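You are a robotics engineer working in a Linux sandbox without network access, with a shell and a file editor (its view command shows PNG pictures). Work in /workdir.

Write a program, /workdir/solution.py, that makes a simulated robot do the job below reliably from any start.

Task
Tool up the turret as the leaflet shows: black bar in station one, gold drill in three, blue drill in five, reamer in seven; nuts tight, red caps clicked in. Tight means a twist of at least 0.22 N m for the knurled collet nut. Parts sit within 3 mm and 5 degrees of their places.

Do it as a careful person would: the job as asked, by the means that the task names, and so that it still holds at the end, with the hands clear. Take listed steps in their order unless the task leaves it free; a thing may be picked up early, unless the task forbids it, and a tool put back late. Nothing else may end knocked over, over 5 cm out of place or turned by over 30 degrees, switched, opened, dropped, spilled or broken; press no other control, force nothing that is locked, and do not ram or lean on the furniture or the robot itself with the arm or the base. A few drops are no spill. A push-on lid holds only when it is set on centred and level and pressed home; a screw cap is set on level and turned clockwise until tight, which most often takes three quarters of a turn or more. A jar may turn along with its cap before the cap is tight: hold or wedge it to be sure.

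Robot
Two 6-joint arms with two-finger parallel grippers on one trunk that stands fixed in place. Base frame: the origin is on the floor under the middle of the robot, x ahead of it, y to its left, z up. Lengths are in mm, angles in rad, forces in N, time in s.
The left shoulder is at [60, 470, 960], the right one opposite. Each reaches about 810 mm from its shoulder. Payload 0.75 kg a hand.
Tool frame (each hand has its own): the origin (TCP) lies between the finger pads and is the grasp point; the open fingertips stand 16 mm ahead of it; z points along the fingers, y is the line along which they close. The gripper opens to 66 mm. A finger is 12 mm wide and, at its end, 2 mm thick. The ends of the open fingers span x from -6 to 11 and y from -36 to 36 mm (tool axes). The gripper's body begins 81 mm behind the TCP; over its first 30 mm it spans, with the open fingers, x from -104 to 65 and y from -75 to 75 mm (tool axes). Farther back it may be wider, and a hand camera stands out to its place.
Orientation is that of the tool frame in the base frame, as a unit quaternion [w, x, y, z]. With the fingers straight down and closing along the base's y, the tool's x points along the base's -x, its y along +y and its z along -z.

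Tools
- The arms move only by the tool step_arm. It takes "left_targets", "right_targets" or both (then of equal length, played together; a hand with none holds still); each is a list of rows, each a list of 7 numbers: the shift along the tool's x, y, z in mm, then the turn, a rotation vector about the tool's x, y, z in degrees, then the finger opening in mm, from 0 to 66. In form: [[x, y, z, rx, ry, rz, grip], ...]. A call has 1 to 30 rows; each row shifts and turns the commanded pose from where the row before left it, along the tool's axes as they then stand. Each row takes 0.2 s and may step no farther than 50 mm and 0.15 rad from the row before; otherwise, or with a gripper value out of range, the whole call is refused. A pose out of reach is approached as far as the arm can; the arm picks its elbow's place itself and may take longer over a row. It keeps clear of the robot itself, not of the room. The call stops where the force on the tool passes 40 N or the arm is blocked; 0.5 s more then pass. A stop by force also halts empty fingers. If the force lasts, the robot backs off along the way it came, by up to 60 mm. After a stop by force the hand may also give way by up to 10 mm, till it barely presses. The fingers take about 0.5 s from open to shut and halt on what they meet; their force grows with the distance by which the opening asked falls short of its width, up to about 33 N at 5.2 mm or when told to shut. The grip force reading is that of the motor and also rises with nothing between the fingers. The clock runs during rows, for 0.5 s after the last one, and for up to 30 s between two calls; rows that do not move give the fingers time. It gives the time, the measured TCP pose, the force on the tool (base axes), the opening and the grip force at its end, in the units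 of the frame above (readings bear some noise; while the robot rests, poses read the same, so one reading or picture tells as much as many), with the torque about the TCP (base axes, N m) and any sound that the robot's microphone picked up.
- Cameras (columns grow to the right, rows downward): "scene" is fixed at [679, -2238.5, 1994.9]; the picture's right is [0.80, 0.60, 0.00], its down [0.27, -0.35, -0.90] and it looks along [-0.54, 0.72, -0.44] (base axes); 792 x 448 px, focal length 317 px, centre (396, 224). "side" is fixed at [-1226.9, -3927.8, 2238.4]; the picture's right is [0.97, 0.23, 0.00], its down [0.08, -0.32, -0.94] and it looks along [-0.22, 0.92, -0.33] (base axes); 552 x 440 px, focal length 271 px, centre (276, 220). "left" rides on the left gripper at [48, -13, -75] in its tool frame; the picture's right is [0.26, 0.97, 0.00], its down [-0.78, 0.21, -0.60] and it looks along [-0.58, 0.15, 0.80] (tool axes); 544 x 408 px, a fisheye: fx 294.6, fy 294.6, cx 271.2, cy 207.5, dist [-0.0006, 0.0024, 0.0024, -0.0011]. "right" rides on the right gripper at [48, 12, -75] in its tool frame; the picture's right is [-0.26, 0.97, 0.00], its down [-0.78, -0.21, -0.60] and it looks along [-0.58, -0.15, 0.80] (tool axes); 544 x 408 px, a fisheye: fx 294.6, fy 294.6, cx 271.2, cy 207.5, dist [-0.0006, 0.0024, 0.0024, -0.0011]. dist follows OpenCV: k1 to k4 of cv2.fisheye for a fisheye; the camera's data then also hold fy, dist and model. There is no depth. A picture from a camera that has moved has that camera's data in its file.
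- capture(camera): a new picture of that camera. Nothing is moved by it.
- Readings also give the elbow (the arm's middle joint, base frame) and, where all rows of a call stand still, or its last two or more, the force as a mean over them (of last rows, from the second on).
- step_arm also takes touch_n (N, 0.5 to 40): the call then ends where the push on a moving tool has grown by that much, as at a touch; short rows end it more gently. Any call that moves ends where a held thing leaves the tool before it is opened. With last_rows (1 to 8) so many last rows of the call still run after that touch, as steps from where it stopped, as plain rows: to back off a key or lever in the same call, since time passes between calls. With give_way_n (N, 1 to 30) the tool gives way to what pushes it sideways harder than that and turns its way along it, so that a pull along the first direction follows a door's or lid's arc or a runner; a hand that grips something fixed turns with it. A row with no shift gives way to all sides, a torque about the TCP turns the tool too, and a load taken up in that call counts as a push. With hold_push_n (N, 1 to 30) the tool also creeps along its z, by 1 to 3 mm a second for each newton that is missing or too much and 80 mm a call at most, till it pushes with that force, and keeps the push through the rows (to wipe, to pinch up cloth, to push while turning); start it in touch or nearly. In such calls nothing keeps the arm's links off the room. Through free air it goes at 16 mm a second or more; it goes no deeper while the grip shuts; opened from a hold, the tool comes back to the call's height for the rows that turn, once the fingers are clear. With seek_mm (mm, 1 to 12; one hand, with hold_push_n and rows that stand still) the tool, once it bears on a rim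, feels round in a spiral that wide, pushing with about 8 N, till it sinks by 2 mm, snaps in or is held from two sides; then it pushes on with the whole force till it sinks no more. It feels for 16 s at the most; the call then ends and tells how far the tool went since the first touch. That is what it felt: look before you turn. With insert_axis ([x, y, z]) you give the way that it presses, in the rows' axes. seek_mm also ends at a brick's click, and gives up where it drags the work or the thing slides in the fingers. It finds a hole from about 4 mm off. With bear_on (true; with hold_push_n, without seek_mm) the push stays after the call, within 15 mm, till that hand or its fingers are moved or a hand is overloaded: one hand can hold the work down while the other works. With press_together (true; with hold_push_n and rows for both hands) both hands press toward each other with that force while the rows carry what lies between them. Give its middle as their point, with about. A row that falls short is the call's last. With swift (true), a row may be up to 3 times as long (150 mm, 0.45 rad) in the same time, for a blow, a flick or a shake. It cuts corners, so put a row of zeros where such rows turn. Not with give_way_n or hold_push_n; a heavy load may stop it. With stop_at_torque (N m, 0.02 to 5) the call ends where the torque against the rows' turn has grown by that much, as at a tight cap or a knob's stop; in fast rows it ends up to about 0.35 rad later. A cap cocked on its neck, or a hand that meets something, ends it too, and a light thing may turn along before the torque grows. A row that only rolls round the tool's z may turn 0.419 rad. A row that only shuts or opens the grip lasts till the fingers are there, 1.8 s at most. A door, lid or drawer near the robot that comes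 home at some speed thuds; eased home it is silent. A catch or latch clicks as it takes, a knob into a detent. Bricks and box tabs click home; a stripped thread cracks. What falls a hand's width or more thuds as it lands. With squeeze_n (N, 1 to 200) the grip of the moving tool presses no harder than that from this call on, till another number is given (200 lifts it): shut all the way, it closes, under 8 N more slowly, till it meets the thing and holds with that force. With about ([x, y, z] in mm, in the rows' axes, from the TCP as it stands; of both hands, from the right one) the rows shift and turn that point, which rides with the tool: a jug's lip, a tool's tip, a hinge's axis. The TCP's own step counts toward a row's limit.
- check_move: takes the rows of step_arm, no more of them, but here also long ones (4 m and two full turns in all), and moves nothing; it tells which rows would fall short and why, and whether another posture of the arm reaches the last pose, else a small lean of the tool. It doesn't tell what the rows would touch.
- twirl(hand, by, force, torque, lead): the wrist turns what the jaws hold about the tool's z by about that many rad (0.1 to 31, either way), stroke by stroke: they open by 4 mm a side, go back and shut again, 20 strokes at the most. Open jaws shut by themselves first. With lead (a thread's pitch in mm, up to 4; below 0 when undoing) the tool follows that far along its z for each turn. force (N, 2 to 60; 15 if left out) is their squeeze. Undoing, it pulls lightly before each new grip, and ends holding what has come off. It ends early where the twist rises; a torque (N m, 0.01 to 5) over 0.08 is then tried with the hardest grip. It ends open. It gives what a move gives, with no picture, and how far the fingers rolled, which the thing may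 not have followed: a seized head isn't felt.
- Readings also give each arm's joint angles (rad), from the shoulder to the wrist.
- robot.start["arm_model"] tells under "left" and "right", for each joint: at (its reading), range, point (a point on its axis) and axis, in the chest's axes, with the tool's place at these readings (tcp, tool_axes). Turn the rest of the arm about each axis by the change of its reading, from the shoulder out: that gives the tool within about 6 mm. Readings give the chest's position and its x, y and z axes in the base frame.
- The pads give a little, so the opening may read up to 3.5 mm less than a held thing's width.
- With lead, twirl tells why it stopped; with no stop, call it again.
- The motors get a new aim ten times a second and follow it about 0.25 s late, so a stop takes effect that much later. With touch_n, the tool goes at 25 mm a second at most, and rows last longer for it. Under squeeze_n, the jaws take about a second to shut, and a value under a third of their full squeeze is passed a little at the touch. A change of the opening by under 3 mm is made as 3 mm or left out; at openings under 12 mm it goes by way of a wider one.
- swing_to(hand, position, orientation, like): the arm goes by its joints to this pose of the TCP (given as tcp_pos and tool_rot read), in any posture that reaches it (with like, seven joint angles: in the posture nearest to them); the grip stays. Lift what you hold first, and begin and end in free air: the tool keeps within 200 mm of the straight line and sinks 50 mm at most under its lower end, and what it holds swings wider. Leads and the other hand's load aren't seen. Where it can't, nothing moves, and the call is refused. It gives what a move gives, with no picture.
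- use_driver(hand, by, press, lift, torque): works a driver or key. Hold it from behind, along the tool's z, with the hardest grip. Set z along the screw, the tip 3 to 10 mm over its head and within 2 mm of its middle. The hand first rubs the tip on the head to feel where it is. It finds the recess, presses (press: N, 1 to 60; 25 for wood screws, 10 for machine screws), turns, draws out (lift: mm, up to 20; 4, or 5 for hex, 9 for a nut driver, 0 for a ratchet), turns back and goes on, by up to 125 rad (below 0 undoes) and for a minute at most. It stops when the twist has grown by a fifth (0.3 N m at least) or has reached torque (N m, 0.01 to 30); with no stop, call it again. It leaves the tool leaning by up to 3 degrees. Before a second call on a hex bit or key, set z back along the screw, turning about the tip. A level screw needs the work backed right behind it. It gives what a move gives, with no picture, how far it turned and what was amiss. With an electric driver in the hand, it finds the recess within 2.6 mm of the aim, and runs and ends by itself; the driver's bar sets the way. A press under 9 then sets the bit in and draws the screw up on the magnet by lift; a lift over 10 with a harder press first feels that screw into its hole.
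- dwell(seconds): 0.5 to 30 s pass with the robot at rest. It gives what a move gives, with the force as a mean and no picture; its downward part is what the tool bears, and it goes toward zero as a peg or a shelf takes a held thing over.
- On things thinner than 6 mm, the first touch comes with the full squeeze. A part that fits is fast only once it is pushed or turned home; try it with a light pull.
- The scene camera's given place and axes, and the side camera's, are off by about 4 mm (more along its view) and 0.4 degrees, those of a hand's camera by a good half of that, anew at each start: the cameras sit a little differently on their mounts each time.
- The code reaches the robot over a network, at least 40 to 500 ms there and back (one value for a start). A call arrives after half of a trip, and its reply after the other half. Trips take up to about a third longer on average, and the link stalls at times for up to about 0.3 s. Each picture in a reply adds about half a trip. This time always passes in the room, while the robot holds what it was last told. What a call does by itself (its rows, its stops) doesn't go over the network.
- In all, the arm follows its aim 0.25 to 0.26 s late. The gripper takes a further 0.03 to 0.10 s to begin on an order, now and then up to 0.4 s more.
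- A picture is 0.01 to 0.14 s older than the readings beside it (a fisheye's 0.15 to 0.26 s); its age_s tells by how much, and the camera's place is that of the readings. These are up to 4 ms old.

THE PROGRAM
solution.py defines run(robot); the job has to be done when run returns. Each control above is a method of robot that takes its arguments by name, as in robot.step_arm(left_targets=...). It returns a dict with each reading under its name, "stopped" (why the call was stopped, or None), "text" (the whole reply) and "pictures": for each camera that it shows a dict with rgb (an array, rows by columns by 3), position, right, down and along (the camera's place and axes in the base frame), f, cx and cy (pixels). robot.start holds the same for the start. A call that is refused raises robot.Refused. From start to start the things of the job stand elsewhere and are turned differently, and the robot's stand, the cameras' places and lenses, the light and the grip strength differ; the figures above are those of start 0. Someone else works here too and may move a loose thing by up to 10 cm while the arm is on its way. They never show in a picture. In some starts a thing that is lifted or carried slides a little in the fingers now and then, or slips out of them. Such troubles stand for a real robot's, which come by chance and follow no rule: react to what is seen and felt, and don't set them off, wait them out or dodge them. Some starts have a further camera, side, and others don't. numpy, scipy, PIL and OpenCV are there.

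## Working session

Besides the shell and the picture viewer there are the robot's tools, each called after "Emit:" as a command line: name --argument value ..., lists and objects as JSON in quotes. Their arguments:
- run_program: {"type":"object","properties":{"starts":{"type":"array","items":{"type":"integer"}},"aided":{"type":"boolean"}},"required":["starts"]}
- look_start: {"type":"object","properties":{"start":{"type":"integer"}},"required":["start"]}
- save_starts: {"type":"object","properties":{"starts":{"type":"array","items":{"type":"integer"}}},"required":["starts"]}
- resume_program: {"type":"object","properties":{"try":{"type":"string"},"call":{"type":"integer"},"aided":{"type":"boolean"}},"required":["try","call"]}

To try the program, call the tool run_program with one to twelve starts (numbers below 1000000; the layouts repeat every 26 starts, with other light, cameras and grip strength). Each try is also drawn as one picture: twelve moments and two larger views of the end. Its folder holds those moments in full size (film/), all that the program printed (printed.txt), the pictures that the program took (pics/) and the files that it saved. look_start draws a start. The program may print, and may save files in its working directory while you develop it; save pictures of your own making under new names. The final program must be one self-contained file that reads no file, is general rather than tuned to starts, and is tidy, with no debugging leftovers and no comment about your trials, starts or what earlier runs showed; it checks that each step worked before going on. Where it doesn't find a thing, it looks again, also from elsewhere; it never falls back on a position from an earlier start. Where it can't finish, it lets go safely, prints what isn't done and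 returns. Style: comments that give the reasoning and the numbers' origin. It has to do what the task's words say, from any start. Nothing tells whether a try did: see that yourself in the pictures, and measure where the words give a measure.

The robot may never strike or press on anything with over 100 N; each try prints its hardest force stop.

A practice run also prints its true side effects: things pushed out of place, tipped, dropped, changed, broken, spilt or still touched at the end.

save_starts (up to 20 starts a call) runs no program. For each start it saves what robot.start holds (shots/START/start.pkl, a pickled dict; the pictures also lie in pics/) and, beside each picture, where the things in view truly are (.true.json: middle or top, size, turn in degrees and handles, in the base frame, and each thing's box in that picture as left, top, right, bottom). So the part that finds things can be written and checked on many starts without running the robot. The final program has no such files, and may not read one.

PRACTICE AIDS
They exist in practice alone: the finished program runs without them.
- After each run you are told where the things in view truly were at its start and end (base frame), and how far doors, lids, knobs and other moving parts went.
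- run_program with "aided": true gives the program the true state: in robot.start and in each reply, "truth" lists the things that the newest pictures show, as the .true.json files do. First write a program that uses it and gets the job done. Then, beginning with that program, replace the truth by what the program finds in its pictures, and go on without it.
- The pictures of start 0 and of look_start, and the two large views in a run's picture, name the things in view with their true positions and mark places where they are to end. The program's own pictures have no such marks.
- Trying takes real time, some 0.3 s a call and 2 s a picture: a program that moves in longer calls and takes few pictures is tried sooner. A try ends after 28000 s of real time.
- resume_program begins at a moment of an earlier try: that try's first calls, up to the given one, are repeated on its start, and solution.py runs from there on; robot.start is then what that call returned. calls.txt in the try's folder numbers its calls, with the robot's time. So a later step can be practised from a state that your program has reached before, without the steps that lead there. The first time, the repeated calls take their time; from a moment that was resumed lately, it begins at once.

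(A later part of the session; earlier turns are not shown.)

```bash
cd /workdir && cat src/j_hands.py
```

```text
# --------------------------------------------------------------------------- handling the parts
LOOKING_HEIGHT = 18.0  # with the foot this far over a mouth, the camera sees both
ENTRY_TRIES = 4


def giving(hand, q, point):
    """The way that a point of the tool gives when pushed straight up, for each mm that it rises."""
    J = jacobian(hand, q, forward(hand, q)(point))[:3]
    way = (J * [1, 1, 1, 3, 3, 3]) @ J[2]  # the wrist's joints are about three times as soft
    return way / way[2]


def close_on(rig, kind, hold, tool):
    """Comes in from the backed-off pose and shuts the fingers on the part."""
    hand = hold.hand
    # Each move starts from where the last one truly ended, so short ones keep to the line.
    for distance in (28, 12):
        rig.glide(hand, backed_off(tool, distance), rest=1)
    rig.settle(hand, tool, hold.pad, (1.0, 1.2), 4)
    rig.set_grip(hand, 0)
    # The pads give by up to 3.5 mm.
    if not -4.5 < rig.arms[hand].opening - grip_width(kind, hold.height) < 2.5:
        raise Trouble(f"the fingers did not close on the {kind.name}")


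def let_go(rig, hand, opening):
    """Opens and backs off along the fingers."""
    rig.relax(hand)
    rig.set_grip(hand, opening)
    rig.arms[hand].load = None
    tool = rig.tool(hand)
    for distance in (12, BACK_OFF):
        rig.glide(hand, backed_off(tool, distance), rest=1)


class Carry:
    """One part in one hand, from taking it to letting it go."""

    def __init__(self, scout, part, hold):
        self.scout, self.rig, self.part, self.hold = scout, scout.rig, part, hold
        self.hand, self.arm, self.kind = hold.hand, scout.rig.arms[hold.hand], part.kind
        self.view = None  # the newest one; it tells what the arm's readings are off by hereabouts
        self.site = self.approach = None
        self.clicks = self.rig.clicks

    @property
    def clicked(self):
        return self.rig.clicks > self.clicks

    @property
    def holds(self):
        return self.arm.opening > self.kind.radius_at(0) / 2

    def take(self, site, approach):
        scout, rig, part, hand, hold = self.scout, self.rig, self.part, self.hand, self.hold
        scout.park(OTHER[hand])
        views = [scout.look_at(hand, part.middle, 250)]
        if views[0]:
            scout.check_unmoved(views[0])
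        rig.set_grip(hand, approach.opening)
        scout.travel(hand, rig.calibration.joints(hand, backed_off(hold.tool(site.pose, approach.spin))), rest=2)
        self.view = scout.look(hand)
        scout.check_unmoved(self.view)
        scout.confirm(part, [view for view in views + [self.view] if view])
        moved = Pose(part.pose.p, turn_onto(site.pose.R[:, 2], part.pose.R[:, 2]) @ site.pose.R)
        close_on(rig, self.kind, hold, scout.for_arm(self.view, hold.tool(moved, approach.spin)))
        # Shutting has centred the part between the fingers and squared it to them.
        grasp = rig.tool(hand).inv() @ scout.for_arm(self.view, part.pose)
        axis, pad = grasp.R[:, 2], grasp(UP * hold.height)
        part.grasp = grasp.turned(turn_onto(axis, axis * [1, 0, 1]), pad).shifted(-pad * [0, 1, 0])
        part.pose, self.arm.load = None, part
        self.rise(site.lift)
        self.look()

    def rise(self, height):
        """Goes straight up; the load's weight takes some millimetres off the first moves."""
        start = self.rig.tool(self.hand)
        for up in np.r_[np.arange(8, height, 16), height, height]:
            if self.rig.tool(self.hand).p[2] < start.p[2] + up - 3:
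                self.rig.glide(self.hand, start.shifted(UP * up))

    def look(self):
        """Takes a picture and finds how the part sits in the fingers."""
        part = self.part
        view = self.view = self.scout.look(self.hand)
        if not self.holds:
            raise Trouble(f"the {self.kind.name} has left the fingers")
        pose, solids = view.tool @ part.grasp, self.scout.solids()
        R = np.kron(np.eye(2), view.tool.R)
        # Between the pads it can slide and pivot, but hardly leave their middle plane.
        doubt = R @ np.diag(spread([1.5, 0.5, 1.5], [1.5, 3, 1.5]) ** 2) @ R.T
        fit = Fit(self.kind, pose, doubt, [view], solids, (8, 5, 3, 2))
        if fit.agrees < 0.5:
            pad, axis = view.tool(self.hold.pad), pose.R[:, 2]
            slid = [pose.shifted(slide * axis).turned(turn(view.tool.R[:, 1] * pivot * DEG), pad)
                    for slide in range(-15, 16, 5) for pivot in range(-32, 33, 8)]
            best = max((Fit(self.kind, start, 4 * doubt, [view], solids, (8, 5, 3, 2)) for start in slid),
                       key=lambda other: other.agrees)
            fit = best if best.agrees > max(0.45, fit.agrees + 0.12) else fit
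        if fit.agrees > 0.35:
            part.grasp = view.tool.inv() @ fit.pose
        view.blockers += part.solids(view.tool @ part.grasp)
        return fit

    def tool_for(self, foot):
        """The tool's pose that has the part's foot there and its axis as the site wants it."""
        grasp, R = self.part.grasp, self.hold.tool(self.site.pose, self.approach.spin).R
        R = turn_onto(R @ grasp.R[:, 2], self.site.pose.R[:, 2]) @ R
        return self.scout.for_arm(self.view, Pose(foot - R @ grasp.p, R))

    def foot(self):
        """Where the part's foot is by the arm's readings."""
        return self.scout.for_arm(self.view, Pose(np.zeros(3))).inv()(self.rig.tool(self.hand)(self.part.grasp.p))

    def fits(self, site):
        """Plans the way to a site for the hold as it now is."""
        self.hold = Hold.of(self.hand, self.part.grasp)
        self.site, self.approach = site, best_approach(self.rig, self.hold, site)
        return self.approach is not None

    def put(self, site, approach):
        """Brings the part to the site and lets it go there."""
        held = Hold.of(self.hand, self.part.grasp)
        self.site, self.approach = site, approach
        if (abs(held.lean - self.hold.lean) > 5 * DEG or abs(held.height - self.hold.height) > 4) and not self.fits(site):
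            raise Trouble(f"the {self.kind.name} has shifted too far in the fingers")
        foot = site.pose.p
        self.scout.travel(self.hand, self.rig.calibration.joints(self.hand, self.tool_for(foot + UP * site.lift)), rest=1)
        if site.mouth:
            self.enter(site.mouth)
        if not (site.mouth and site.mouth.guides):
            self.hover(foot)
            self.feel_down(self.find_mouth(site.mouth, foot) if site.mouth else foot, 0.0, 0)
        self.lower(foot[2])
        if self.kind is CAP and site.mouth:
            self.click_in()
        self.part.pose = Pose(foot, site.pose.R)
        let_go(self.rig, self.hand, self.approach.opening)

    def put_away(self, slots):
        """Sets the part down wherever that is easiest with the hold that it has."""
        bench, solids = self.scout.bench, self.scout.solids()
        self.rig.relax(self.hand)
        self.rise(lift_to_clear(self.kind, self.rig.tool(self.hand) @ self.part.grasp, solids))
        self.look()
        self.hold = Hold.of(self.hand, self.part.grasp)
        for sites in (standing_rests(self.kind, bench, solids, slots), lying_rests(self.kind, bench, solids)):
            sites = [site for site in sites if best_approach(self.rig, self.hold, site)]
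            if sites:
                site = min(sites, key=lambda other: other.options[self.hold.key].cost)
                return self.put(site, site.options[self.hold.key])
        raise Trouble(f"there is no place for the {self.kind.name}")

    def find_mouth(self, mouth, point):
        """Where a point on a mouth's axis truly is: the part that forms it has some play in its own seat."""
        if mouth.part is None:
            return point
        fit = self.scout.refit(mouth.part, [self.view], SEATED)
        return (fit.pose @ mouth.part.pose.inv())(point) if fit.agrees > PRESENT else point

    def hover(self, point):
        """Brings the foot to where the camera sees both it and the point below, and looks."""
        self.rig.relax(self.hand)
        goal = point + UP * LOOKING_HEIGHT
        # Short moves keep to the line. The last one goes down, as will all that follow.
        for up in np.arange(max(self.foot()[2] - goal[2] - 14, 10), 7, -14):
            self.rig.glide(self.hand, self.tool_for(goal + UP * up), rest=1)
        self.rig.glide(self.hand, self.tool_for(goal), rest=1)
        axis = self.part.grasp.R[:, 2]
        self.look()
        if angle_between(axis, self.part.grasp.R[:, 2]) > 1.5 * DEG:
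            self.rig.glide(self.hand, self.tool_for(goal), rest=1)

    def sink(self, move):
        """A step down. As long as the foot follows, it bears on nothing, and the command has no lead."""
        before = self.foot()[2]
        self.rig.shift(self.hand, move)
        if self.foot()[2] < before + min(0.5 * move[2], -1.2):
            self.arm.aim = None

    def feel_down(self, point, depth, rubs):
        """Steers the foot down to a point and tells whether it got that much deeper.

        The joints stick and slip, so the foot comes down about a millimetre off, which is what the
        chamfers only just catch. Where it lands on the rim, it is rubbed round there with some 4 N,
        in a spiral that slowly widens to meet what the picture had wrong.
        """
        rubbed = 0
        for _ in range(rubs + 24):
            foot, lead = self.foot(), self.arm.lead
            if foot[2] < point[2] - depth + 1:
                return True
            bears = lead[2] < (-8 if foot[2] < point[2] + 3 else -16)
            rubbed += bears
            if rubbed > rubs or norm(lead[:2]) > 10:
                break
            aim = point + 0.55 * math.sqrt(max(rubbed - 3, 0)) * flat(2.4 * rubbed)
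            down = 0.0 if bears else np.clip((foot[2] - point[2]) / 3, 2.5, 5)
            self.sink(np.r_[(0.8 if bears else 0.5) * (aim - foot)[:2], -down])
        return False

    def enter(self, mouth):
        """Gets the foot into a mouth."""
        for _ in range(ENTRY_TRIES):
            self.hover(mouth.point)
            if self.feel_down(self.find_mouth(mouth, mouth.point), 5.0, 12):
                return
        raise Trouble(f"the {self.kind.name} does not go in")

    def lower(self, level):
        """Goes on down till the part bears on something, as a rule with its foot on that level."""
        for _ in range(24):
            left, lead = self.foot()[2] - level, -self.arm.lead[2]
            # Short of its level, a lead alone may be the friction of a stretched arm.
            stuck = lead > 26 or (lead > 12 and self.arm.force[2] > 14)
            if stuck or (left < 2.5 and lead > 5) or left < -10:
                return
            self.sink(-UP * np.clip(left - lead, 3, 10))

    def click_in(self):
        """Presses till the cap snaps in. The soft joints give the 15 to 20 N when led 10 to 30 mm deeper."""
        for _ in range(10):
            if self.clicked or norm(self.arm.force) > 36:
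                return
            self.rig.shift(self.hand, -4 * giving(self.hand, self.arm.q, self.part.grasp.p))


# ------------------------------------------------------------------------------------ the nuts
PITCH, THREAD_LENGTH = 1.5, 6.0  # the nut comes down by this much in a turn, and in all
NUT_GRIP, NUT_OPENING, FLANGE_GRIP = 15.0, 56.0, 46.0
SPIN_STEP = 10 * DEG


def stances(rig, hold, site, opening):
    """For each spin round the site: what speaks against holding it so, and the posture; or None."""
    own, solids, found = hand_balls(hold.hand, opening), site.nearby(330), []
    for spin in np.arange(36) * SPIN_STEP:
        tool = hold.tool(site.pose, spin)
        postures = postures_for(rig, hold.hand, [tool, backed_off(tool)])
        gap = -1.0
        if postures:
            swept = [placed(own, backed_off(tool, distance)) for distance in (0, BACK_OFF / 2, BACK_OFF)]
            gap = clearance(np.vstack(swept + [link_balls(links(hold.hand, postures[0])[1])]), solids, 7.0)
        found.append((strain(postures[0]) + 2.5 * (7.0 - gap), postures[0]) if gap > 1.5 else None)
    return found


def arcs(found, count):
    """The runs of that many stances that the arm can swing through: (first index, cost of the worst)."""
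    for first in range(36):
        run = [found[(first + k) % 36] for k in range(count)]
        if all(run) and all(np.abs(a[1] - b[1]).max() < 0.5 for a, b in zip(run, run[1:])):
            yield first, max(cost for cost, _ in run)


class Spanner:
    """One hand on the nut or on its holder, swinging round their axis."""

    def __init__(self, scout, part, hold, spin, opening):
        self.scout, self.rig, self.part, self.hold = scout, scout.rig, part, hold
        self.hand, self.spin, self.opening = hold.hand, spin, opening
        self.view = None

    def tool(self, spin, sunk=0.0):
        tool = self.hold.tool(Pose(self.part.pose.p - UP * sunk), spin)
        return self.scout.for_arm(self.view, tool) if self.view else tool

    def arrive(self):
        self.rig.set_grip(self.hand, self.opening)
        self.scout.travel(self.hand, self.rig.calibration.joints(self.hand, backed_off(self.tool(self.spin))), rest=2)
        self.view = self.scout.look(self.hand)
        close_on(self.rig, self.part.kind, self.hold, self.tool(self.spin))

    def swing(self, first, last, sunk=(0.0, 0.0), pressing=False):
        count = math.ceil(abs(last - first) / (7 * DEG))
        path = [self.rig.calibration.joints(self.hand, self.tool(spin, depth))
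                for spin, depth in np.linspace((first, sunk[0]), (last, sunk[1]), count + 1)[1:]]
        if any(map(beyond_reserve, path)):
            raise Trouble(f"the {self.hand} arm cannot swing round the {self.part.kind.name}")
        self.rig.follow(self.hand, path, rest=1, pressing=pressing)

    def grip_anew(self, spin, sunk=0.0):
        """Opens, swings back from that spin to where the stroke begins, and shuts again."""
        self.rig.relax(self.hand)
        self.rig.set_grip(self.hand, self.opening)
        self.swing(spin, self.spin, (sunk, sunk))
        self.rig.settle(self.hand, self.tool(self.spin, sunk), self.hold.pad, (1.2, 1.2), 3)
        self.rig.set_grip(self.hand, 0)

    def twist(self):
        """The torque about the axis that the hand feels, in N m, counter-clockwise."""
        arm = self.rig.arms[self.hand]
        return (arm.moment + cross((self.rig.tool(self.hand).p - self.part.pose.p) / 1000, arm.force))[2]

    def leave(self):
        let_go(self.rig, self.hand, self.opening)


def plan_run_down(scout, nut, seat):
    """The cost, hold, first spin and length of the best strokes for turning the nut; or None."""
    site, best = Site(NUT, seat, scout.solids([nut])), None
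    for hold in (Hold(hand, lean * DEG, NUT_GRIP) for hand in HANDS for lean in range(0, 71, 10)):
        found = stances(scout.rig, hold, site, NUT_OPENING)
        for count in (4, 6, 9, 13, 19, 25):
            for first, cost in arcs(found, count):
                # Each stroke is one more chance to jog the nut, so few long ones are better.
                cost += 36 / (count - 1)
                if best is None or cost < best[0]:
                    best = cost, hold, (first + count - 1) * SPIN_STEP, (count - 1) * SPIN_STEP
    return best


def run_down(scout, nut, seat):
    """Turns the nut down its thread with one hand."""
    plan = plan_run_down(scout, nut, seat)
    if plan is None:
        raise Trouble("there is no room to turn the nut")
    _, hold, spin, stroke = plan
    scout.park(OTHER[hold.hand])
    spanner, left = Spanner(scout, nut, hold, spin, NUT_OPENING), max(nut.pose.p[2] - seat.p[2], 0.0)
    spanner.arrive()
    # The holder is dragged along by up to a tenth of each stroke.
    count = math.ceil(1.1 * left / PITCH * 2 * math.pi / stroke) + 1
    sunk = np.minimum(np.arange(count + 1) * PITCH * stroke / (2 * math.pi), left)
    for k in range(count):
        if k:
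            spanner.grip_anew(spin - stroke, sunk[k])
        # Bearing down a little lets the thread take.
        spanner.swing(spin, spin - stroke, (sunk[k] + 1.0, sunk[k + 1] + 1.5))
    spanner.leave()
    nut.pose = seat


def plan_tightening(scout, nut, holder):
    """A hand on the nut and one on the holder's flange, with room for one of them to turn by 30 degrees.

    Returns the one that turns and the one that holds; or None.
    """
    rig, solids, options = scout.rig, scout.solids([nut, holder]), {}
    for hand in HANDS:
        for part, height in ((nut, NUT_GRIP), (holder, FLANGE_GRIP)):
            site = Site(part.kind, Pose(part.pose.p), solids)
            for lean in range(20, 81, 10):
                hold = Hold(hand, lean * DEG, height)
                found = stances(rig, hold, site, 2 * part.kind.radius + 14)
                for count in (1, 4):
                    options.setdefault((hand, part, count), []).extend(
                        (cost, hold, [found[(first + k) % 36][1] for k in range(count)], first * SPIN_STEP)
                        for first, cost in arcs(found, count))
    pairs = [(a[0] + b[0] + 3 * math.cos(a[3] + 1.5 * SPIN_STEP - b[3]), turned, a, held, b)
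             for hand in HANDS for turned, held in ((nut, holder), (holder, nut))
             for a in options[hand, turned, 4] for b in options[OTHER[hand], held, 1]]
    best = None
    for cost, turned, a, held, b in sorted(pairs, key=lambda pair: pair[0])[:1500]:
        if best and cost > best[0]:
            break
        other = [Balls("other arm", rig.balls(b[1].hand, b[2][0], OPEN))]
        gap = min(clearance(rig.balls(a[1].hand, q, OPEN), other, 14.0) for q in (a[2][0], a[2][-1]))
        if gap > 3 and (best is None or cost + 14 - gap < best[0]):
            best = cost + 14 - gap, turned, a, held, b
    if best is None:
        return None
    _, turned, a, held, b = best
    # The nut is turned clockwise, or else the holder against the clock.
    return (Spanner(scout, turned, a[1], a[3] + 3 * SPIN_STEP * (turned is nut), 2 * turned.kind.radius + 14),
            Spanner(scout, held, b[1], b[3], 2 * held.kind.radius + 14))


def tighten(turner, keeper):
    """Turns till both hands feel a firm twist.

    The joints' friction makes up to 0.3 N m of each reading, so 0.22 is asked for three times over.
    """
    way = -1 if turner.part.kind is NUT else 1
    for spanner in sorted((turner, keeper), key=lambda spanner: spanner.part.kind is NUT):
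        spanner.arrive()
    for stroke in range(20):
        if stroke:
            turner.grip_anew(turner.spin + way * 30 * DEG)
        for angle in np.arange(0, 30, 3) * DEG:
            turner.swing(turner.spin + way * angle, turner.spin + way * (angle + 3 * DEG), pressing=True)
            if -way * turner.twist() > 0.8 and way * keeper.twist() > 0.45:
                turner.leave()
                keeper.leave()
                return
    raise Trouble("the nut does not get tight")
```

```bash
cd /workdir && cat src/k_job.py
```

```text
# ------------------------------------------------------------------------------------ the job
class Step:
    """One part's place in the turret: how deep its foot goes into the station, or into an earlier part."""

    def __init__(self, kind, number, depth, into=None, over=None):
        self.kind, self.number, self.depth, self.into, self.over = kind, number, depth, into, over
        self.part = None
        self.done = self.clicked = False
        self.failures = 0
        self.shunned = []

    def __str__(self):
        return f"the {self.kind.name} of station {self.number}"

    @property
    def ready(self):
        return all(step.done for step in (self.into, self.over) if step)

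    def mouth(self, bench):
        if self.into is None:
            return Mouth(bench(station(self.number)))
        below = self.into.part
        return Mouth((below.pose if below else self.into.pose(bench))(UP * self.into.kind.length), below)

    def pose(self, bench):
        return Pose(self.mouth(bench).point - UP * self.depth)

    def is_home(self, bench, pose):
        """Whether a part with this pose is down in its seat; a nut may also be anywhere on its thread."""
        height = pose.p[2] - self.pose(bench).p[2]
        return -2.2 - THREAD_LENGTH * (self.kind is NUT) < height < 2.2

    def accept(self, part):
        self.part, part.step = part, self

    def site(self, bench, solids):
        mouth = self.mouth(bench)
        if self.over:
            # The nut is narrowest at its top, which meets the tool's end when the foot is this far past it.
            mouth = Mouth(self.over.part.pose(UP * (self.over.kind.length - 20)), self.over.part, guides=False)
        return Site(self.kind, self.pose(bench), solids, mouth)


def leaflet_steps():
    """The steps in the leaflet's order. The depths are those of the parts' shanks and bores."""
    caps = [Step(CAP, number, 14.5) for number in (2, 4, 6, 8)]
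    holders = [Step(COLLET_HOLDER, number, 36.5) for number in (7, 3)]
    collets = [Step(COLLET, holder.number, 25.0, holder) for holder in holders]
    tools = [Step(kind, collet.number, 38.0, collet) for kind, collet in zip((REAMER, GOLD_DRILL), collets)]
    nuts = [Step(NUT, holder.number, 3.0, holder, tool) for holder, tool in zip(holders, tools)]
    borers = [Step(BORING_HOLDER, number, 36.5) for number in (5, 1)]
    sleeves = [Step(SLEEVE, borer.number, 29.0, borer) for borer in borers]
    bars = [Step(kind, sleeve.number, 39.0, sleeve) for kind, sleeve in zip((BLUE_DRILL, BLACK_BAR), sleeves)]
    return caps + holders + collets + tools + nuts + borers + sleeves + bars


MOST_FAILURES = 7
AWKWARD = 7.0  # a taking cost above this means a stretched arm or little room


class Job:
    def __init__(self, robot):
        self.rig = Rig(robot)
        self.scout = Scout(self.rig)
        self.steps = leaflet_steps()
        self.carry = None
        self.lost = 0  # parts that a thorough search has not brought to light

    @property
    def loose(self):
        return [part for part in self.scout.parts if not part.step]

    def slots(self):
        """Where a tool can stand, as mouth and depth: in its rack, or in a collet or sleeve that is still empty."""
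        bench, depth = self.scout.bench, RACKS["tool rack"][1] - TOOL_SLOTS[0][2]
        return [(Mouth(bench(slot + UP * depth)), depth) for slot in TOOL_SLOTS] + [
            (step.mouth(bench), step.depth) for step in self.steps if step.kind in TOOLS and step.ready and not step.part]

    def source(self, part, more=()):
        return Site(part.kind, part.pose, self.scout.solids([part]) + list(more))

    def fit_at(self, step, views, highest):
        """The best fit of the step's part on its axis, from its seat up to that much higher."""
        pose, solids = step.pose(self.scout.bench), self.scout.solids([step.part, self.carry and self.carry.part])
        doubt = np.diag(spread([0.8, 0.8, 2.0], 1.0) ** 2)
        fits = [Fit(step.kind, pose.shifted(UP * up), doubt, views, solids)
                for up in np.arange(-THREAD_LENGTH * (step.kind is NUT), highest, 3.0)]
        return max(fits, key=lambda fit: fit.merit + 0.08 * step.is_home(self.scout.bench, fit.pose))

    def review(self, step, views):
        """Brings what is known about a step's place up to date."""
        scout, part = self.scout, step.part
        if not step.ready:
            gone = True
        elif part:
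            near = views_of(part.middle, views, scout.solids([part]))
            fit = near and scout.refit(part, near, SEATED)
            gone = fit and fit.count > 80 and fit.merit < 0.2
        else:
            gone, near = False, views_of(step.mouth(scout.bench).point + 10 * UP, views, scout.solids())
            fit = near and step.kind in scout.missing() and self.fit_at(step, near, step.depth + 6)
            if fit and fit.merit > SURE:
                scout.parts.append(Part(step.kind, fit.pose))
                if step.is_home(scout.bench, fit.pose) and (step.clicked or step.kind is not CAP):
                    step.accept(scout.parts[-1])
        if part and gone:
            scout.parts.remove(part)
            step.part, step.done = None, False

    def take_stock(self):
        """Finds all the parts anew; while some are missing, it looks again from elsewhere."""
        scout, views, self.carry = self.scout, [], None
        for distance, swing in ((320, 0.0), (270, 0.5), (250, -0.5)):
            views += scout.survey(distance, swing)
            scout.find_leaflet(views)
            scout.parts = [part for part in scout.parts if part.step]
            for step in self.steps:
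                self.review(step, views)
            scout.find_loose(views, [Pose(mouth.point - UP * depth) for mouth, depth in self.slots()])
            if len(scout.missing()) <= self.lost:
                break
        self.lost = len(scout.missing())

    def move(self, part, leg):
        self.carry = Carry(self.scout, part, leg.hold)
        self.carry.take(leg.source, leg.taking)
        self.carry.put(leg.target, leg.target.options[leg.hold.key])

    def set_aside(self, part):
        """Moves a part to where it can still be taken when the turret is complete."""
        bench, best = self.scout.bench, None
        source = self.source(part)
        built = source.solids + [rod for step in self.steps for rod in step.kind.rods(step.pose(bench))]
        for site in standing_rests(part.kind, bench, built, self.slots()):
            later = taking_cost(self.rig, site)
            way = later < AWKWARD and first_leg(self.rig, source, site, [], best[0] - later if best else math.inf)
            best = (way[0] + later, way[1]) if way else best
        if best:
            self.move(part, best[1])
        return bool(best)

    def make_way(self, step):
        """Moves aside the parts that lie on the step's place, or that it would put out of reach."""
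        pose = step.pose(self.scout.bench)
        balls, rods = placed(step.kind.balls, pose), step.kind.rods(pose)
        for part in self.loose:
            if norm((part.middle - pose.p)[:2]) < 8 and part.kind is step.kind:
                continue
            if min(clearance(balls + [0, 0, up, 0], part.solids()) for up in (0, 20, 40)) < 4:
                if not self.set_aside(part):
                    raise Trouble(f"a {part.kind.name} is in the way")
            elif norm((part.middle - pose.p)[:2]) < 230 and part.kind not in TOOLS:
                after = taking_cost(self.rig, self.source(part, rods))
                if after > AWKWARD and after > taking_cost(self.rig, self.source(part)) + 0.5:
                    self.set_aside(part)

    def fetch(self, step):
        """Brings the handiest part of its kind to the step's place."""
        scout = self.scout
        for _ in range(4):
            best, parts = None, [part for part in self.loose if part.kind is step.kind]
            # One that is already part of the way in is the one to go on with.
            for part in [part for part in parts if norm((part.middle - step.pose(scout.bench).p)[:2]) < 8] or parts:
                target = step.site(scout.bench, scout.solids([part]))
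                target.options.update({key: None for key in step.shunned})
                way = first_leg(self.rig, self.source(part), target, self.slots(), best[0] if best else math.inf)
                best = (*way, part, target) if way else best
            if best is None:
                step.shunned.clear()
                raise Trouble("there is no way to fetch it")
            _, leg, part, target = best
            try:
                self.move(part, leg)
            finally:
                if self.carry.site is target:
                    # Should it come to another try, that one will be with another hold.
                    step.shunned.append(leg.hold.key)
                    step.clicked = self.carry.clicked
            if leg.target is target:
                return part
        raise Trouble("it is still on its way")

    def do(self, step):
        scout = self.scout
        if step.part is None:
            self.make_way(step)
            part = self.fetch(step)
            fit = self.fit_at(step, [scout.look(self.carry.hand)], 13)
            part.pose = fit.pose
            if fit.merit < PRESENT or not step.is_home(scout.bench, fit.pose):
                raise Trouble("it is not seen in its seat")
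            if step.kind is CAP and not step.clicked:
                raise Trouble("it has not clicked in")
            step.accept(part)
        if step.kind is NUT:
            run_down(scout, step.part, step.pose(scout.bench).shifted(-UP * THREAD_LENGTH))
            hands = plan_tightening(scout, step.part, step.into.part)
            if hands is None:
                raise Trouble("there is no room for both hands")
            tighten(*hands)
        step.done = True

    def free_hand(self, hand):
        """Puts down what the hand holds, or lets go of what it grips."""
        rig, arm = self.rig, self.rig.arms[hand]
        for _ in range(3):
            if arm.load and self.carry.holds:
                try:
                    self.carry.put_away(self.slots())
                except Trouble as trouble:
                    print(f"Putting down the {self.carry.kind.name}: {trouble}.")
        if arm.load and self.carry.holds:
            self.carry.lower(self.scout.bench.p[2])
        if arm.load or arm.grip == 0:
            let_go(rig, hand, arm.opening + 14)

    def withdraw(self):
        """Gets both hands empty and out of the way; returns whether that worked."""
        for attempt in range(4):
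            try:
                for hand in HANDS:
                    self.free_hand(hand)
                for hand in HANDS[::(-1) ** attempt]:
                    if attempt > 1:
                        self.rig.glide(hand, backed_off(self.rig.tool(hand), 15).shifted(15 * UP), rest=1)
                    self.scout.park(hand)
                return True
            except Trouble as trouble:
                print(f"Withdrawing: {trouble}.")
        return False

    def work(self):
        """Does the steps in their order. After any trouble the whole bench is looked over again."""
        known, checked, mishaps = False, False, 0
        while mishaps < 6:
            step = None
            try:
                if not self.scout.calibrated:
                    self.scout.find_bench()
                if not known:
                    self.take_stock()
                    known = True
                step = next((step for step in self.steps
                             if step.ready and not step.done and step.failures < MOST_FAILURES), None)
                if step:
                    checked = False
                    self.do(step)
                elif checked:
                    return
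                else:
                    views, checked, self.carry = self.scout.round_turret(), True, None
                    for other in self.steps:
                        self.review(other, views)
                    known = len(self.scout.missing()) <= self.lost
            except Trouble as trouble:
                print(f"At {step}: {trouble}." if step else f"Looking round: {trouble}.")
                if step:
                    step.failures += 1
                else:
                    mishaps += 1
                known = False
                mishaps += not self.withdraw()


def run(robot):
    job = Job(robot)
    job.work()
    job.withdraw()
    left = [str(step) for step in job.steps if not step.done]
    print("Not done: " + "; ".join(left) + "." if left else "The turret is tooled up.")
```

```bash
cd /workdir && cat xlog.py ex14.py off.py dry.py build.py ed.py; ls
```

```text
import pickle,time,resource
resource.setrlimit(resource.RLIMIT_DATA,(1_200_000_000,)*2)
np.set_printoptions(precision=1,suppress=True,linewidth=200)
LOGF=open('log.txt','w')
ROBOT=[None]
def log(*a): print(*a,file=LOGF,flush=True)
class Spy:
    def __init__(s,robot): s._r=robot; s.start=robot.start; s.Refused=robot.Refused; s.n=0; s.last=robot.start; s.truth=[]; s.O=None; ROBOT[0]=s; s.moves=[]
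    def __getattr__(s,name):
        def f(**k):
            r=getattr(s._r,name)(**k); s.n+=1; s.last=r
            if name=='capture': s.truth=r.get('truth') or []
            if r.get('stopped') or r.get('heard'): log('      !!',s.n,r.get('stopped'),r.get('heard'))
            if s.O is None:
                d=[t for t in s.truth if t['name']=='twist drill']
                if d: d=d[0]['centre'];s.O=np.array([round((d[0]-60)/5)*5,round((d[1]+192.5)/10)*10,740.])
            return r
        return f
SAVED=[];SERVO=[]
def wrap_method(cls,name):
    def deco(fn):
        old=getattr(cls,name)
        setattr(cls,name,lambda self,*a,**k: fn(old,self,*a,**k))
    return deco
def P2(p): return None if p is None else (p.p,p.R)
def P1(p): return None if p is None else Pose(*p)
@wrap_method(Scout,'look')
def _(old,self,hand):
    v=old(self,hand);B=self.bench.inv();R=ROBOT[0];load=self.rig.arms[hand].load
    pic=dict(R.last['pictures'][hand]);pic['jpg']=cv2.imencode('.jpg',pic.pop('rgb'),[cv2.IMWRITE_JPEG_QUALITY,96])[1]
    SAVED.append(dict(hand=hand,pic=pic,q=v.q,opening=v.opening,anchored=v.anchored,camera=P2(B@v.camera),
        mount=P2(self.calibration.mounts[hand]),bench=P2(self.bench),call=R.n,truth=R.truth,O=R.O,
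        parts=[(p.kind.name,P2(B@p.pose)) for p in self.parts if p.pose],held=(load.kind.name,P2(load.grasp)) if load else None,
        other=B(v.blockers[0].points) if v.blockers else None,otherr=v.blockers[0].radii if v.blockers else None))
    v.index=len(SAVED)-1
    return v
def save_views(): pickle.dump(SAVED,open('views.pkl','wb'));pickle.dump(SERVO,open('servo.pkl','wb'))
KN={'boring holder':BORING_HOLDER,'collet holder':COLLET_HOLDER,'reducing sleeve':SLEEVE,'spring collet':COLLET,'knurled collet nut':NUT,'blanking cap':CAP,'twist drill':GOLD_DRILL,'boring bar':BLACK_BAR,'reamer':REAMER,'short spot drill':BLUE_DRILL}
KINDS={k.name:k for k in KN.values()}
def vs_truth(sc,kind,pose):
    R=ROBOT[0]
    c=[t for t in R.truth if KN.get(t['name']) is kind]
    if not c or R.O is None: return ''
    p=sc.bench.inv()(pose(UP*kind.length/2))+R.O
    t=min(c,key=lambda t:norm(t['centre']-p));return 'T%s t%d/%d y%d'%(np.array(t['centre'])-p,t['tilt'],angle_between(pose.R[:,2],UP)/DEG+.5,t['yaw'])
@wrap_method(Rig,'follow')
def _(old,self,hand,path,*a,**k):
    arm=self.arms[hand];q0,aim,way=arm.q.copy(),arm.aim,arm.way.copy()
    try: old(self,hand,path,*a,**k)
    finally: SERVO.append(dict(hand=hand,q0=q0,aim=aim,way0=way,way=arm.way.copy(),goal=path[-1],n=len(path),q=arm.q.copy(),k=k,call=ROBOT[0].n,F=arm.force,M=arm.moment,load=arm.load and arm.load.kind.name))
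@wrap_method(Scout,'confirm')
def _(old,self,part,views):
    p0=part.pose;stands=angle_between(part.pose.R[:,2],UP)<.5*DEG
    f=self.refit(part,views,STANDING if stands else np.diag(spread([2,2,1],3)**2))
    log('  confirm v',[v.index for v in views],[int(v.anchored) for v in views],'a%.2f c%.2f'%(f.agrees,f.coloured),'d',f.pose.p-p0.p,vs_truth(self,part.kind,f.pose))
    old(self,part,views)
@wrap_method(Carry,'take')
def _(old,self,site,ap):
    log('TAKE',self.kind.name,self.hand,'lean %.0f h%.0f spin %.0f open %.0f cost %.1f'%(self.hold.lean/DEG,self.hold.height,ap.spin/DEG,ap.opening,ap.cost),self.scout.bench.inv()(site.pose.p),'lift',site.lift,'call',ROBOT[0].n,'t',self.rig.reply['time'])
    old(self,site,ap)
@wrap_method(Carry,'put')
def _(old,self,site,ap):
    log(' PUT',self.scout.bench.inv()(site.pose.p),'spin %.0f cost %.1f'%(ap.spin/DEG,ap.cost),'lift',site.lift,'w',self.arm.opening,'call',ROBOT[0].n)
    old(self,site,ap)
@wrap_method(Carry,'look')
def _(old,self,*a):
    g=self.part.grasp;f=old(self,*a);g2=self.part.grasp;v=self.view
    log('  look%s v%d%s'%('@' if a else '',v.index,'' if v.anchored else '(free)'),'a%.2f n%d'%(f.agrees,f.count),'dfoot',v.tool.R@(g2.p-g.p),'dax %.1f'%(angle_between(g.R[:,2],g2.R[:,2])/DEG),'corr',self.scout.for_arm(v,v.tool).p-v.tool.p,
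        *(['off',(v.tool@g2).p-self.site.mouth.point] if a else []),vs_truth(self.scout,self.kind,v.tool@g2))
    SAVED[-1]['held']=(self.kind.name,P2(g2))
    return f
@wrap_method(Carry,'find_mouth')
def _(old,self,m,pt):
    p=old(self,m,pt)
    if m.part: log('  mouth',p-pt,'a%.2f'%self.scout.refit(m.part,[self.view],SEATED).agrees,vs_truth(self.scout,m.part.kind,m.part.pose.shifted(p-pt)))
    return p
TRACE=[None]
@wrap_method(Rig,'shift')
def _(old,self,hand,move):
    old(self,hand,move)
    if TRACE[0]: TRACE[0]()
def traced(name,ref):
    @wrap_method(Carry,name)
    def _(old,self,*a):
        out=[]
        def f():
            m=self.foot()-ref(self,*a);out.append('%.1f,%.1f,%.1f(%.0f)'%(*m,self.arm.lead[2]))
        f();TRACE[0]=f;r=None
        try: r=old(self,*a)
        finally: TRACE[0]=None;log('   '+name,r,' '.join(out),'F',self.arm.force,'lead',self.arm.lead,'call',ROBOT[0].n)
        return r
traced('feel_down',lambda s,p,*a:p);traced('lower',lambda s,*a:s.site.pose.p);traced('click_in',lambda s:s.site.pose.p)
@wrap_method(Job,'fit_at')
def _(old,self,step,views,*a):
    f=old(self,step,views,*a)
    if len(views)==1 or f.merit>.4: log(' AT',step,'v',[v.index for v in views],'a%.2f c%.2f n%d'%(f.agrees,f.coloured,f.count),self.scout.bench.inv()(f.pose.p)-station(step.number)*[1,1,0],'home',step.is_home(self.scout.bench,f.pose),vs_truth(self.scout,step.kind,f.pose),'t',self.rig.reply['time'])
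    return f
@wrap_method(Job,'review')
def _(old,self,step,views):
    if step.part and step.ready:
        near=views_of(step.part.middle,views,self.scout.solids([step.part]));f=near and self.scout.refit(step.part,near,SEATED)
        if f: REV.append('%s%d %.2f/%d'%(step.kind.name[:3],step.number,f.merit,f.count))
    old(self,step,views)
    if step is self.steps[-1]: log('REVIEW',' '.join(REV));REV.clear()
REV=[]
@wrap_method(Job,'take_stock')
def _(old,self):
    old(self);log('STOCK missing',[k.name for k in self.scout.missing()],'odd',[(p.kind.name,self.scout.bench.inv()(p.middle).round(),round(angle_between(p.pose.R[:,2],UP)/DEG)) for p in self.loose if angle_between(p.pose.R[:,2],UP)>3*DEG],'call',ROBOT[0].n)
@wrap_method(Job,'set_aside')
def _(old,self,part):
    log('ASIDE',part.kind.name);r=old(self,part);log('ASIDE',r);return r
_print=print
def print(*a,**k):
    if 'file' in k: return _print(*a,**k)
    _print(*a,**k);log('PRINT',*a,'call',ROBOT[0].n)
@wrap_method(Spanner,'arrive')
def _(old,self):
    log('SPANNER',self.hand,self.part.kind.name,'lean %.0f spin %.0f'%(self.hold.lean/DEG,self.spin/DEG),'call',ROBOT[0].n);old(self)
    log('   ',vs_truth(self.scout,self.part.kind,self.part.pose),'w',self.rig.arms[self.hand].opening)
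SP={}
@wrap_method(Spanner,'swing')
def _(old,self,a,b,*r,**k):
    old(self,a,b,*r,**k);SP[self.hand]=self;arm=self.rig.arms[self.hand]
    if arm.grip==0:
        o=self.rig.arms[OTHER[self.hand]];tw=(o.moment+cross((self.rig.tool(o.hand).p-self.part.pose.p)/1000,o.force))[2]
        log('   swing %.0f>%.0f'%(a/DEG,b/DEG),'got %.1f'%(wrap(heading(self.rig.tool(self.hand).R[:,1])-heading(self.tool(b).R[:,1]))/DEG),self.rig.tool(self.hand)(self.hold.pad)-self.tool(b)(self.hold.pad),'F',arm.force,'tw %.2f'%self.twist(),*(['other %.2f'%tw,o.force] if o.grip==0 else []))
def dump_state(job,tag):
    sc=job.scout;c=sc.calibration;R=ROBOT[0]
    st=dict(x=c.x,guess=c.guess,doubt=c.doubt,bench=P2(c.bench),sight=[(h,q,P2(s),i) for h,q,s,i in c.sightings],ms=[(h,P2(m),i) for h,m,i in c.mount_sightings],
      parts=[(p.kind.name,P2(p.pose),P2(p.grasp),job.steps.index(p.step) if p.step else None) for p in sc.parts],leaflet=P2(sc.leaflet),wood=sc.wood,O=R.O,done=[s.done for s in job.steps],
      arms={h:(a.way,a.grip,sc.parts.index(a.load) if a.load else None) for h,a in sc.rig.arms.items()})
    pickle.dump(st,open(f'state_{tag}.pkl','wb'));log('STATE',tag,'call',R.n,'t',sc.rig.reply['time'])
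def load_state(job,path):
    sc=job.scout;st=pickle.load(open(path,'rb'));c=sc.calibration
    c.x,c.guess,c.doubt=st['x'],st['guess'],st['doubt'];c.sightings=[(h,q,P1(s),i) for h,q,s,i in st['sight']];c.mount_sightings=[(h,P1(m),i) for h,m,i in st['ms']]
    c.bench=P1(st['bench']);c.update();sc.parts=[]
    for n,p,g,k in st['parts']:
        part=Part(KINDS[n],P1(p));part.grasp=P1(g);sc.parts.append(part)
        if k is not None: part.step=job.steps[k];part.step.part=part
    for s,d in zip(job.steps,st['done']): s.done=s.clicked=d
    sc.calibrated=True
    sc.leaflet=P1(st['leaflet']);sc.wood=st['wood'];ROBOT[0].O=st['O']
    for h,(w,g,l) in st['arms'].items():
        a=sc.rig.arms[h];a.way,a.grip,a.load=w,g,None if l is None else sc.parts[l]
@wrap_method(Job,'do')
def _(old,self,step):
    dump_state(self,str(self.steps.index(step))+'x'*step.failures);old(self,step)
_run=run
def run(robot):
    global MOST_FAILURES
    MOST_FAILURES=3
    try: _run(Spy(robot))
    finally: save_views()
from dev import *
class Fake:
    Refused=Exception
    def __init__(s):
        s.start=pickle.load(open('/workdir/shots/5/start.pkl','rb'))
KINDS={k.name:k for k in KIT}
def P1(p): return None if p is None else Pose(*p)
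def job_from(path):
    job=Job(Fake());sc=job.scout;st=pickle.load(open(path,'rb'));c=sc.calibration
    c.x,c.guess,c.doubt=st['x'],st['guess'],st['doubt'];c.sightings=[(h,q,P1(s),i) for h,q,s,i in st['sight']];c.mount_sightings=[(h,P1(m),i) for h,m,i in st['ms']]
    c.bench=P1(st['bench']);c.update();sc.parts=[]
    for n,p,g,k in st['parts']:
        part=Part(KINDS[n],P1(p));part.grasp=P1(g);sc.parts.append(part)
        if k is not None: part.step=job.steps[k];part.step.part=part
    for s,d in zip(job.steps,st['done']): s.done=s.clicked=d
    sc.calibrated=True;sc.leaflet=P1(st['leaflet']);sc.wood=st['wood']
    for h in HANDS: job.rig.arms[h].q=PARKED.copy()
    return job
def nearest(balls,solids,n=3):
    out=[]
    for s in solids:
        d=s.distance(balls[:,:3])-balls[:,3];i=d.argmin();out.append((round(float(d[i]),1),s.name,int(i),balls[i].round()))
    return sorted(out,key=lambda t:t[0])[:n]
from off import *
from t20 import layout
import t20
OUT=[]
def tag(k): return k.name.split()[0][:3]+k.name.split()[-1][:1]
def fake_move(self,part,leg):
    self.carry=Carry(self.scout,part,leg.hold);self.carry.site=leg.target;self.rig.clicks+=1
    rig=self.rig;h=leg.hold.hand;sc=self.scout
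    for hh in HANDS: rig.arms[hh].q=PARKED.copy()
    note=''
    try:
        tool=leg.hold.tool(leg.source.pose,leg.taking.spin);rig.arms[h].opening=leg.taking.opening
        q=rig.calibration.joints(h,backed_off(tool));rig.route(h,q,sc.solids())
        part.grasp=tool.inv()@leg.source.pose;part.pose=None;rig.arms[h].load=part;rig.arms[h].opening=grip_width(part.kind,leg.hold)
        rig.arms[h].q=rig.calibration.joints(h,tool.shifted(UP*leg.source.lift));ap=leg.target.options[leg.hold.key]
        tool=leg.hold.tool(leg.target.pose,ap.spin);rig.route(h,rig.calibration.joints(h,tool.shifted(UP*leg.target.lift)),sc.solids())
        rig.arms[h].load=None;part.pose=leg.target.pose;rig.arms[h].opening=ap.opening;rig.arms[h].q=rig.calibration.joints(h,backed_off(tool));rig.route(h,PARKED,sc.solids())
    except Trouble as t: note='!route'
    rig.arms[h].load=None;part.pose=leg.target.pose;rig.arms[h].q=PARKED.copy()
    OUT.append('%s%d/%.0f%s'%(h[0],round(leg.hold.lean/DEG),leg.cost,note))
Job.move=fake_move
old_aside=Job.set_aside
def aside(self,part):
    OUT.append('[aside '+tag(part.kind));r=old_aside(self,part);OUT.append('%s]'%('' if r else 'FAILED'));return r
Job.set_aside=aside
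def dry(n,jit=0):
    O,parts,lf=layout(n);job=Job(Fake());sc=job.scout;c=sc.calibration;c.put_bench(O);c.sightings=[1]
    rs=np.random.default_rng(jit)
    if jit:
        c.x[:36]=rs.normal(size=36)*np.r_[c.ARM_DOUBT,c.ARM_DOUBT]*.8;c.update()
    sc.parts=[Part(KINDS[p.kind.name],Pose(p.pose.p,p.pose.R)) for p in parts];sc.leaflet=Pose(lf.p,lf.R);t0=time.time();OUT.clear();B=sc.bench;rig=job.rig
    for h in HANDS: rig.arms[h].q=PARKED.copy()
    for st in job.steps:
        OUT.append(' '+tag(st.kind)+str(st.number)+':')
        try:
            job.make_way(st);p=job.fetch(st)
        except Trouble as t:
            p=next((p for p in job.loose if p.kind is st.kind),None)
            OUT.append('NONE' if p else 'absent')
            if p is None: p=Part(st.kind,None);sc.parts.append(p)
            else:
                for nm,site in (('src',job.source(p)),('dst',st.site(B,sc.solids([p])))):
                    print('   ',st,t,nm,site.pose.p-O,'lift',site.lift,['%s%d/%.0f'%(h.hand[0],round(h.lean/DEG),a.cost) for c,h in holds_of(p.kind) for a in [best_approach(rig,h,site)] if a])
            p.pose=st.pose(B)
        st.accept(p);st.done=True
        if st.kind is NUT:
            seat=st.pose(B).shifted(-UP*THREAD_LENGTH);r=plan_run_down(sc,p,seat);p.pose=seat
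            OUT.append('RUN:'+('%s%d/%d/%.0f'%(r[1].hand[0],round(r[1].lean/DEG),round(r[3]/DEG),r[0]) if r else 'NONE'))
            r=plan_tightening(sc,p,st.into.part)
            OUT.append('TIGHT:'+(','.join('%s%s%d@%d'%(tag(s.part.kind)[-1],s.hand[0],round(s.hold.lean/DEG),round(s.spin/DEG)) for s in r) if r else 'NONE'))
    print(n,O[:2],'%.0fs'%(time.time()-t0),' '.join(OUT).replace(': ',':'),flush=True)
    return job
if __name__=='__main__':
    for a in sys.argv[1:]: dry(*map(int,a.split(':')))
import glob,sys
def source(extra=()):
    return ''.join(open(f).read() for f in sorted(glob.glob('/workdir/src/*.py'))+list(extra))
if __name__=='__main__':
    open('/workdir/solution.py','w').write(source(sys.argv[1:]))
def sub(f,a,b,n=1):
    f='/workdir/'+f;s=open(f).read();assert s.count(a)==n,(f,a,s.count(a));open(f,'w').write(s.replace(a,b))
ba.pkl
ba.py
bak
base.py
build.py
cal0.pkl
cam.py
dev.py
dry.py
ed.py
ex1.py
ex10.py
ex11.py
ex12.py
ex13.py
ex14.py
ex15.py
ex16.py
ex17.py
ex18.py
ex19.py
ex2.py
ex20.py
ex21.py
ex3.py
ex4.py
ex5.py
ex6.py
ex7.py
ex8.py
ex9.py
exhead.py
exnut.py
fing.pkl
fing.py
fing2.py
fit0.py
log.txt
mont.py
mos.py
nom.pkl
off.py
pics
plot.py
pnp0.pkl
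pnp0.py
runs
shots
solution.py
src
start0
t1.py
t10.py
t11.py
t12.py
t13.py
t14.py
t15.py
t16.py
t17.py
t18.py
t19.py
t2.py
t20.py
t21.py
t22.py
t23.py
t24.py
t25.py
t26.py
t27.py
t28.py
t29.py
t3.py
t30.py
t31.py
t32.py
t33.py
t35.py
t4.py
t40.py
t41.py
t42.py
t43.py
t44.py
t45.py
t46.py
t47.py
t48.py
t49.py
t5.py
t6.py
t7.py
t8.py
t9.py
tab.py
v
why.py
xlog.py
```

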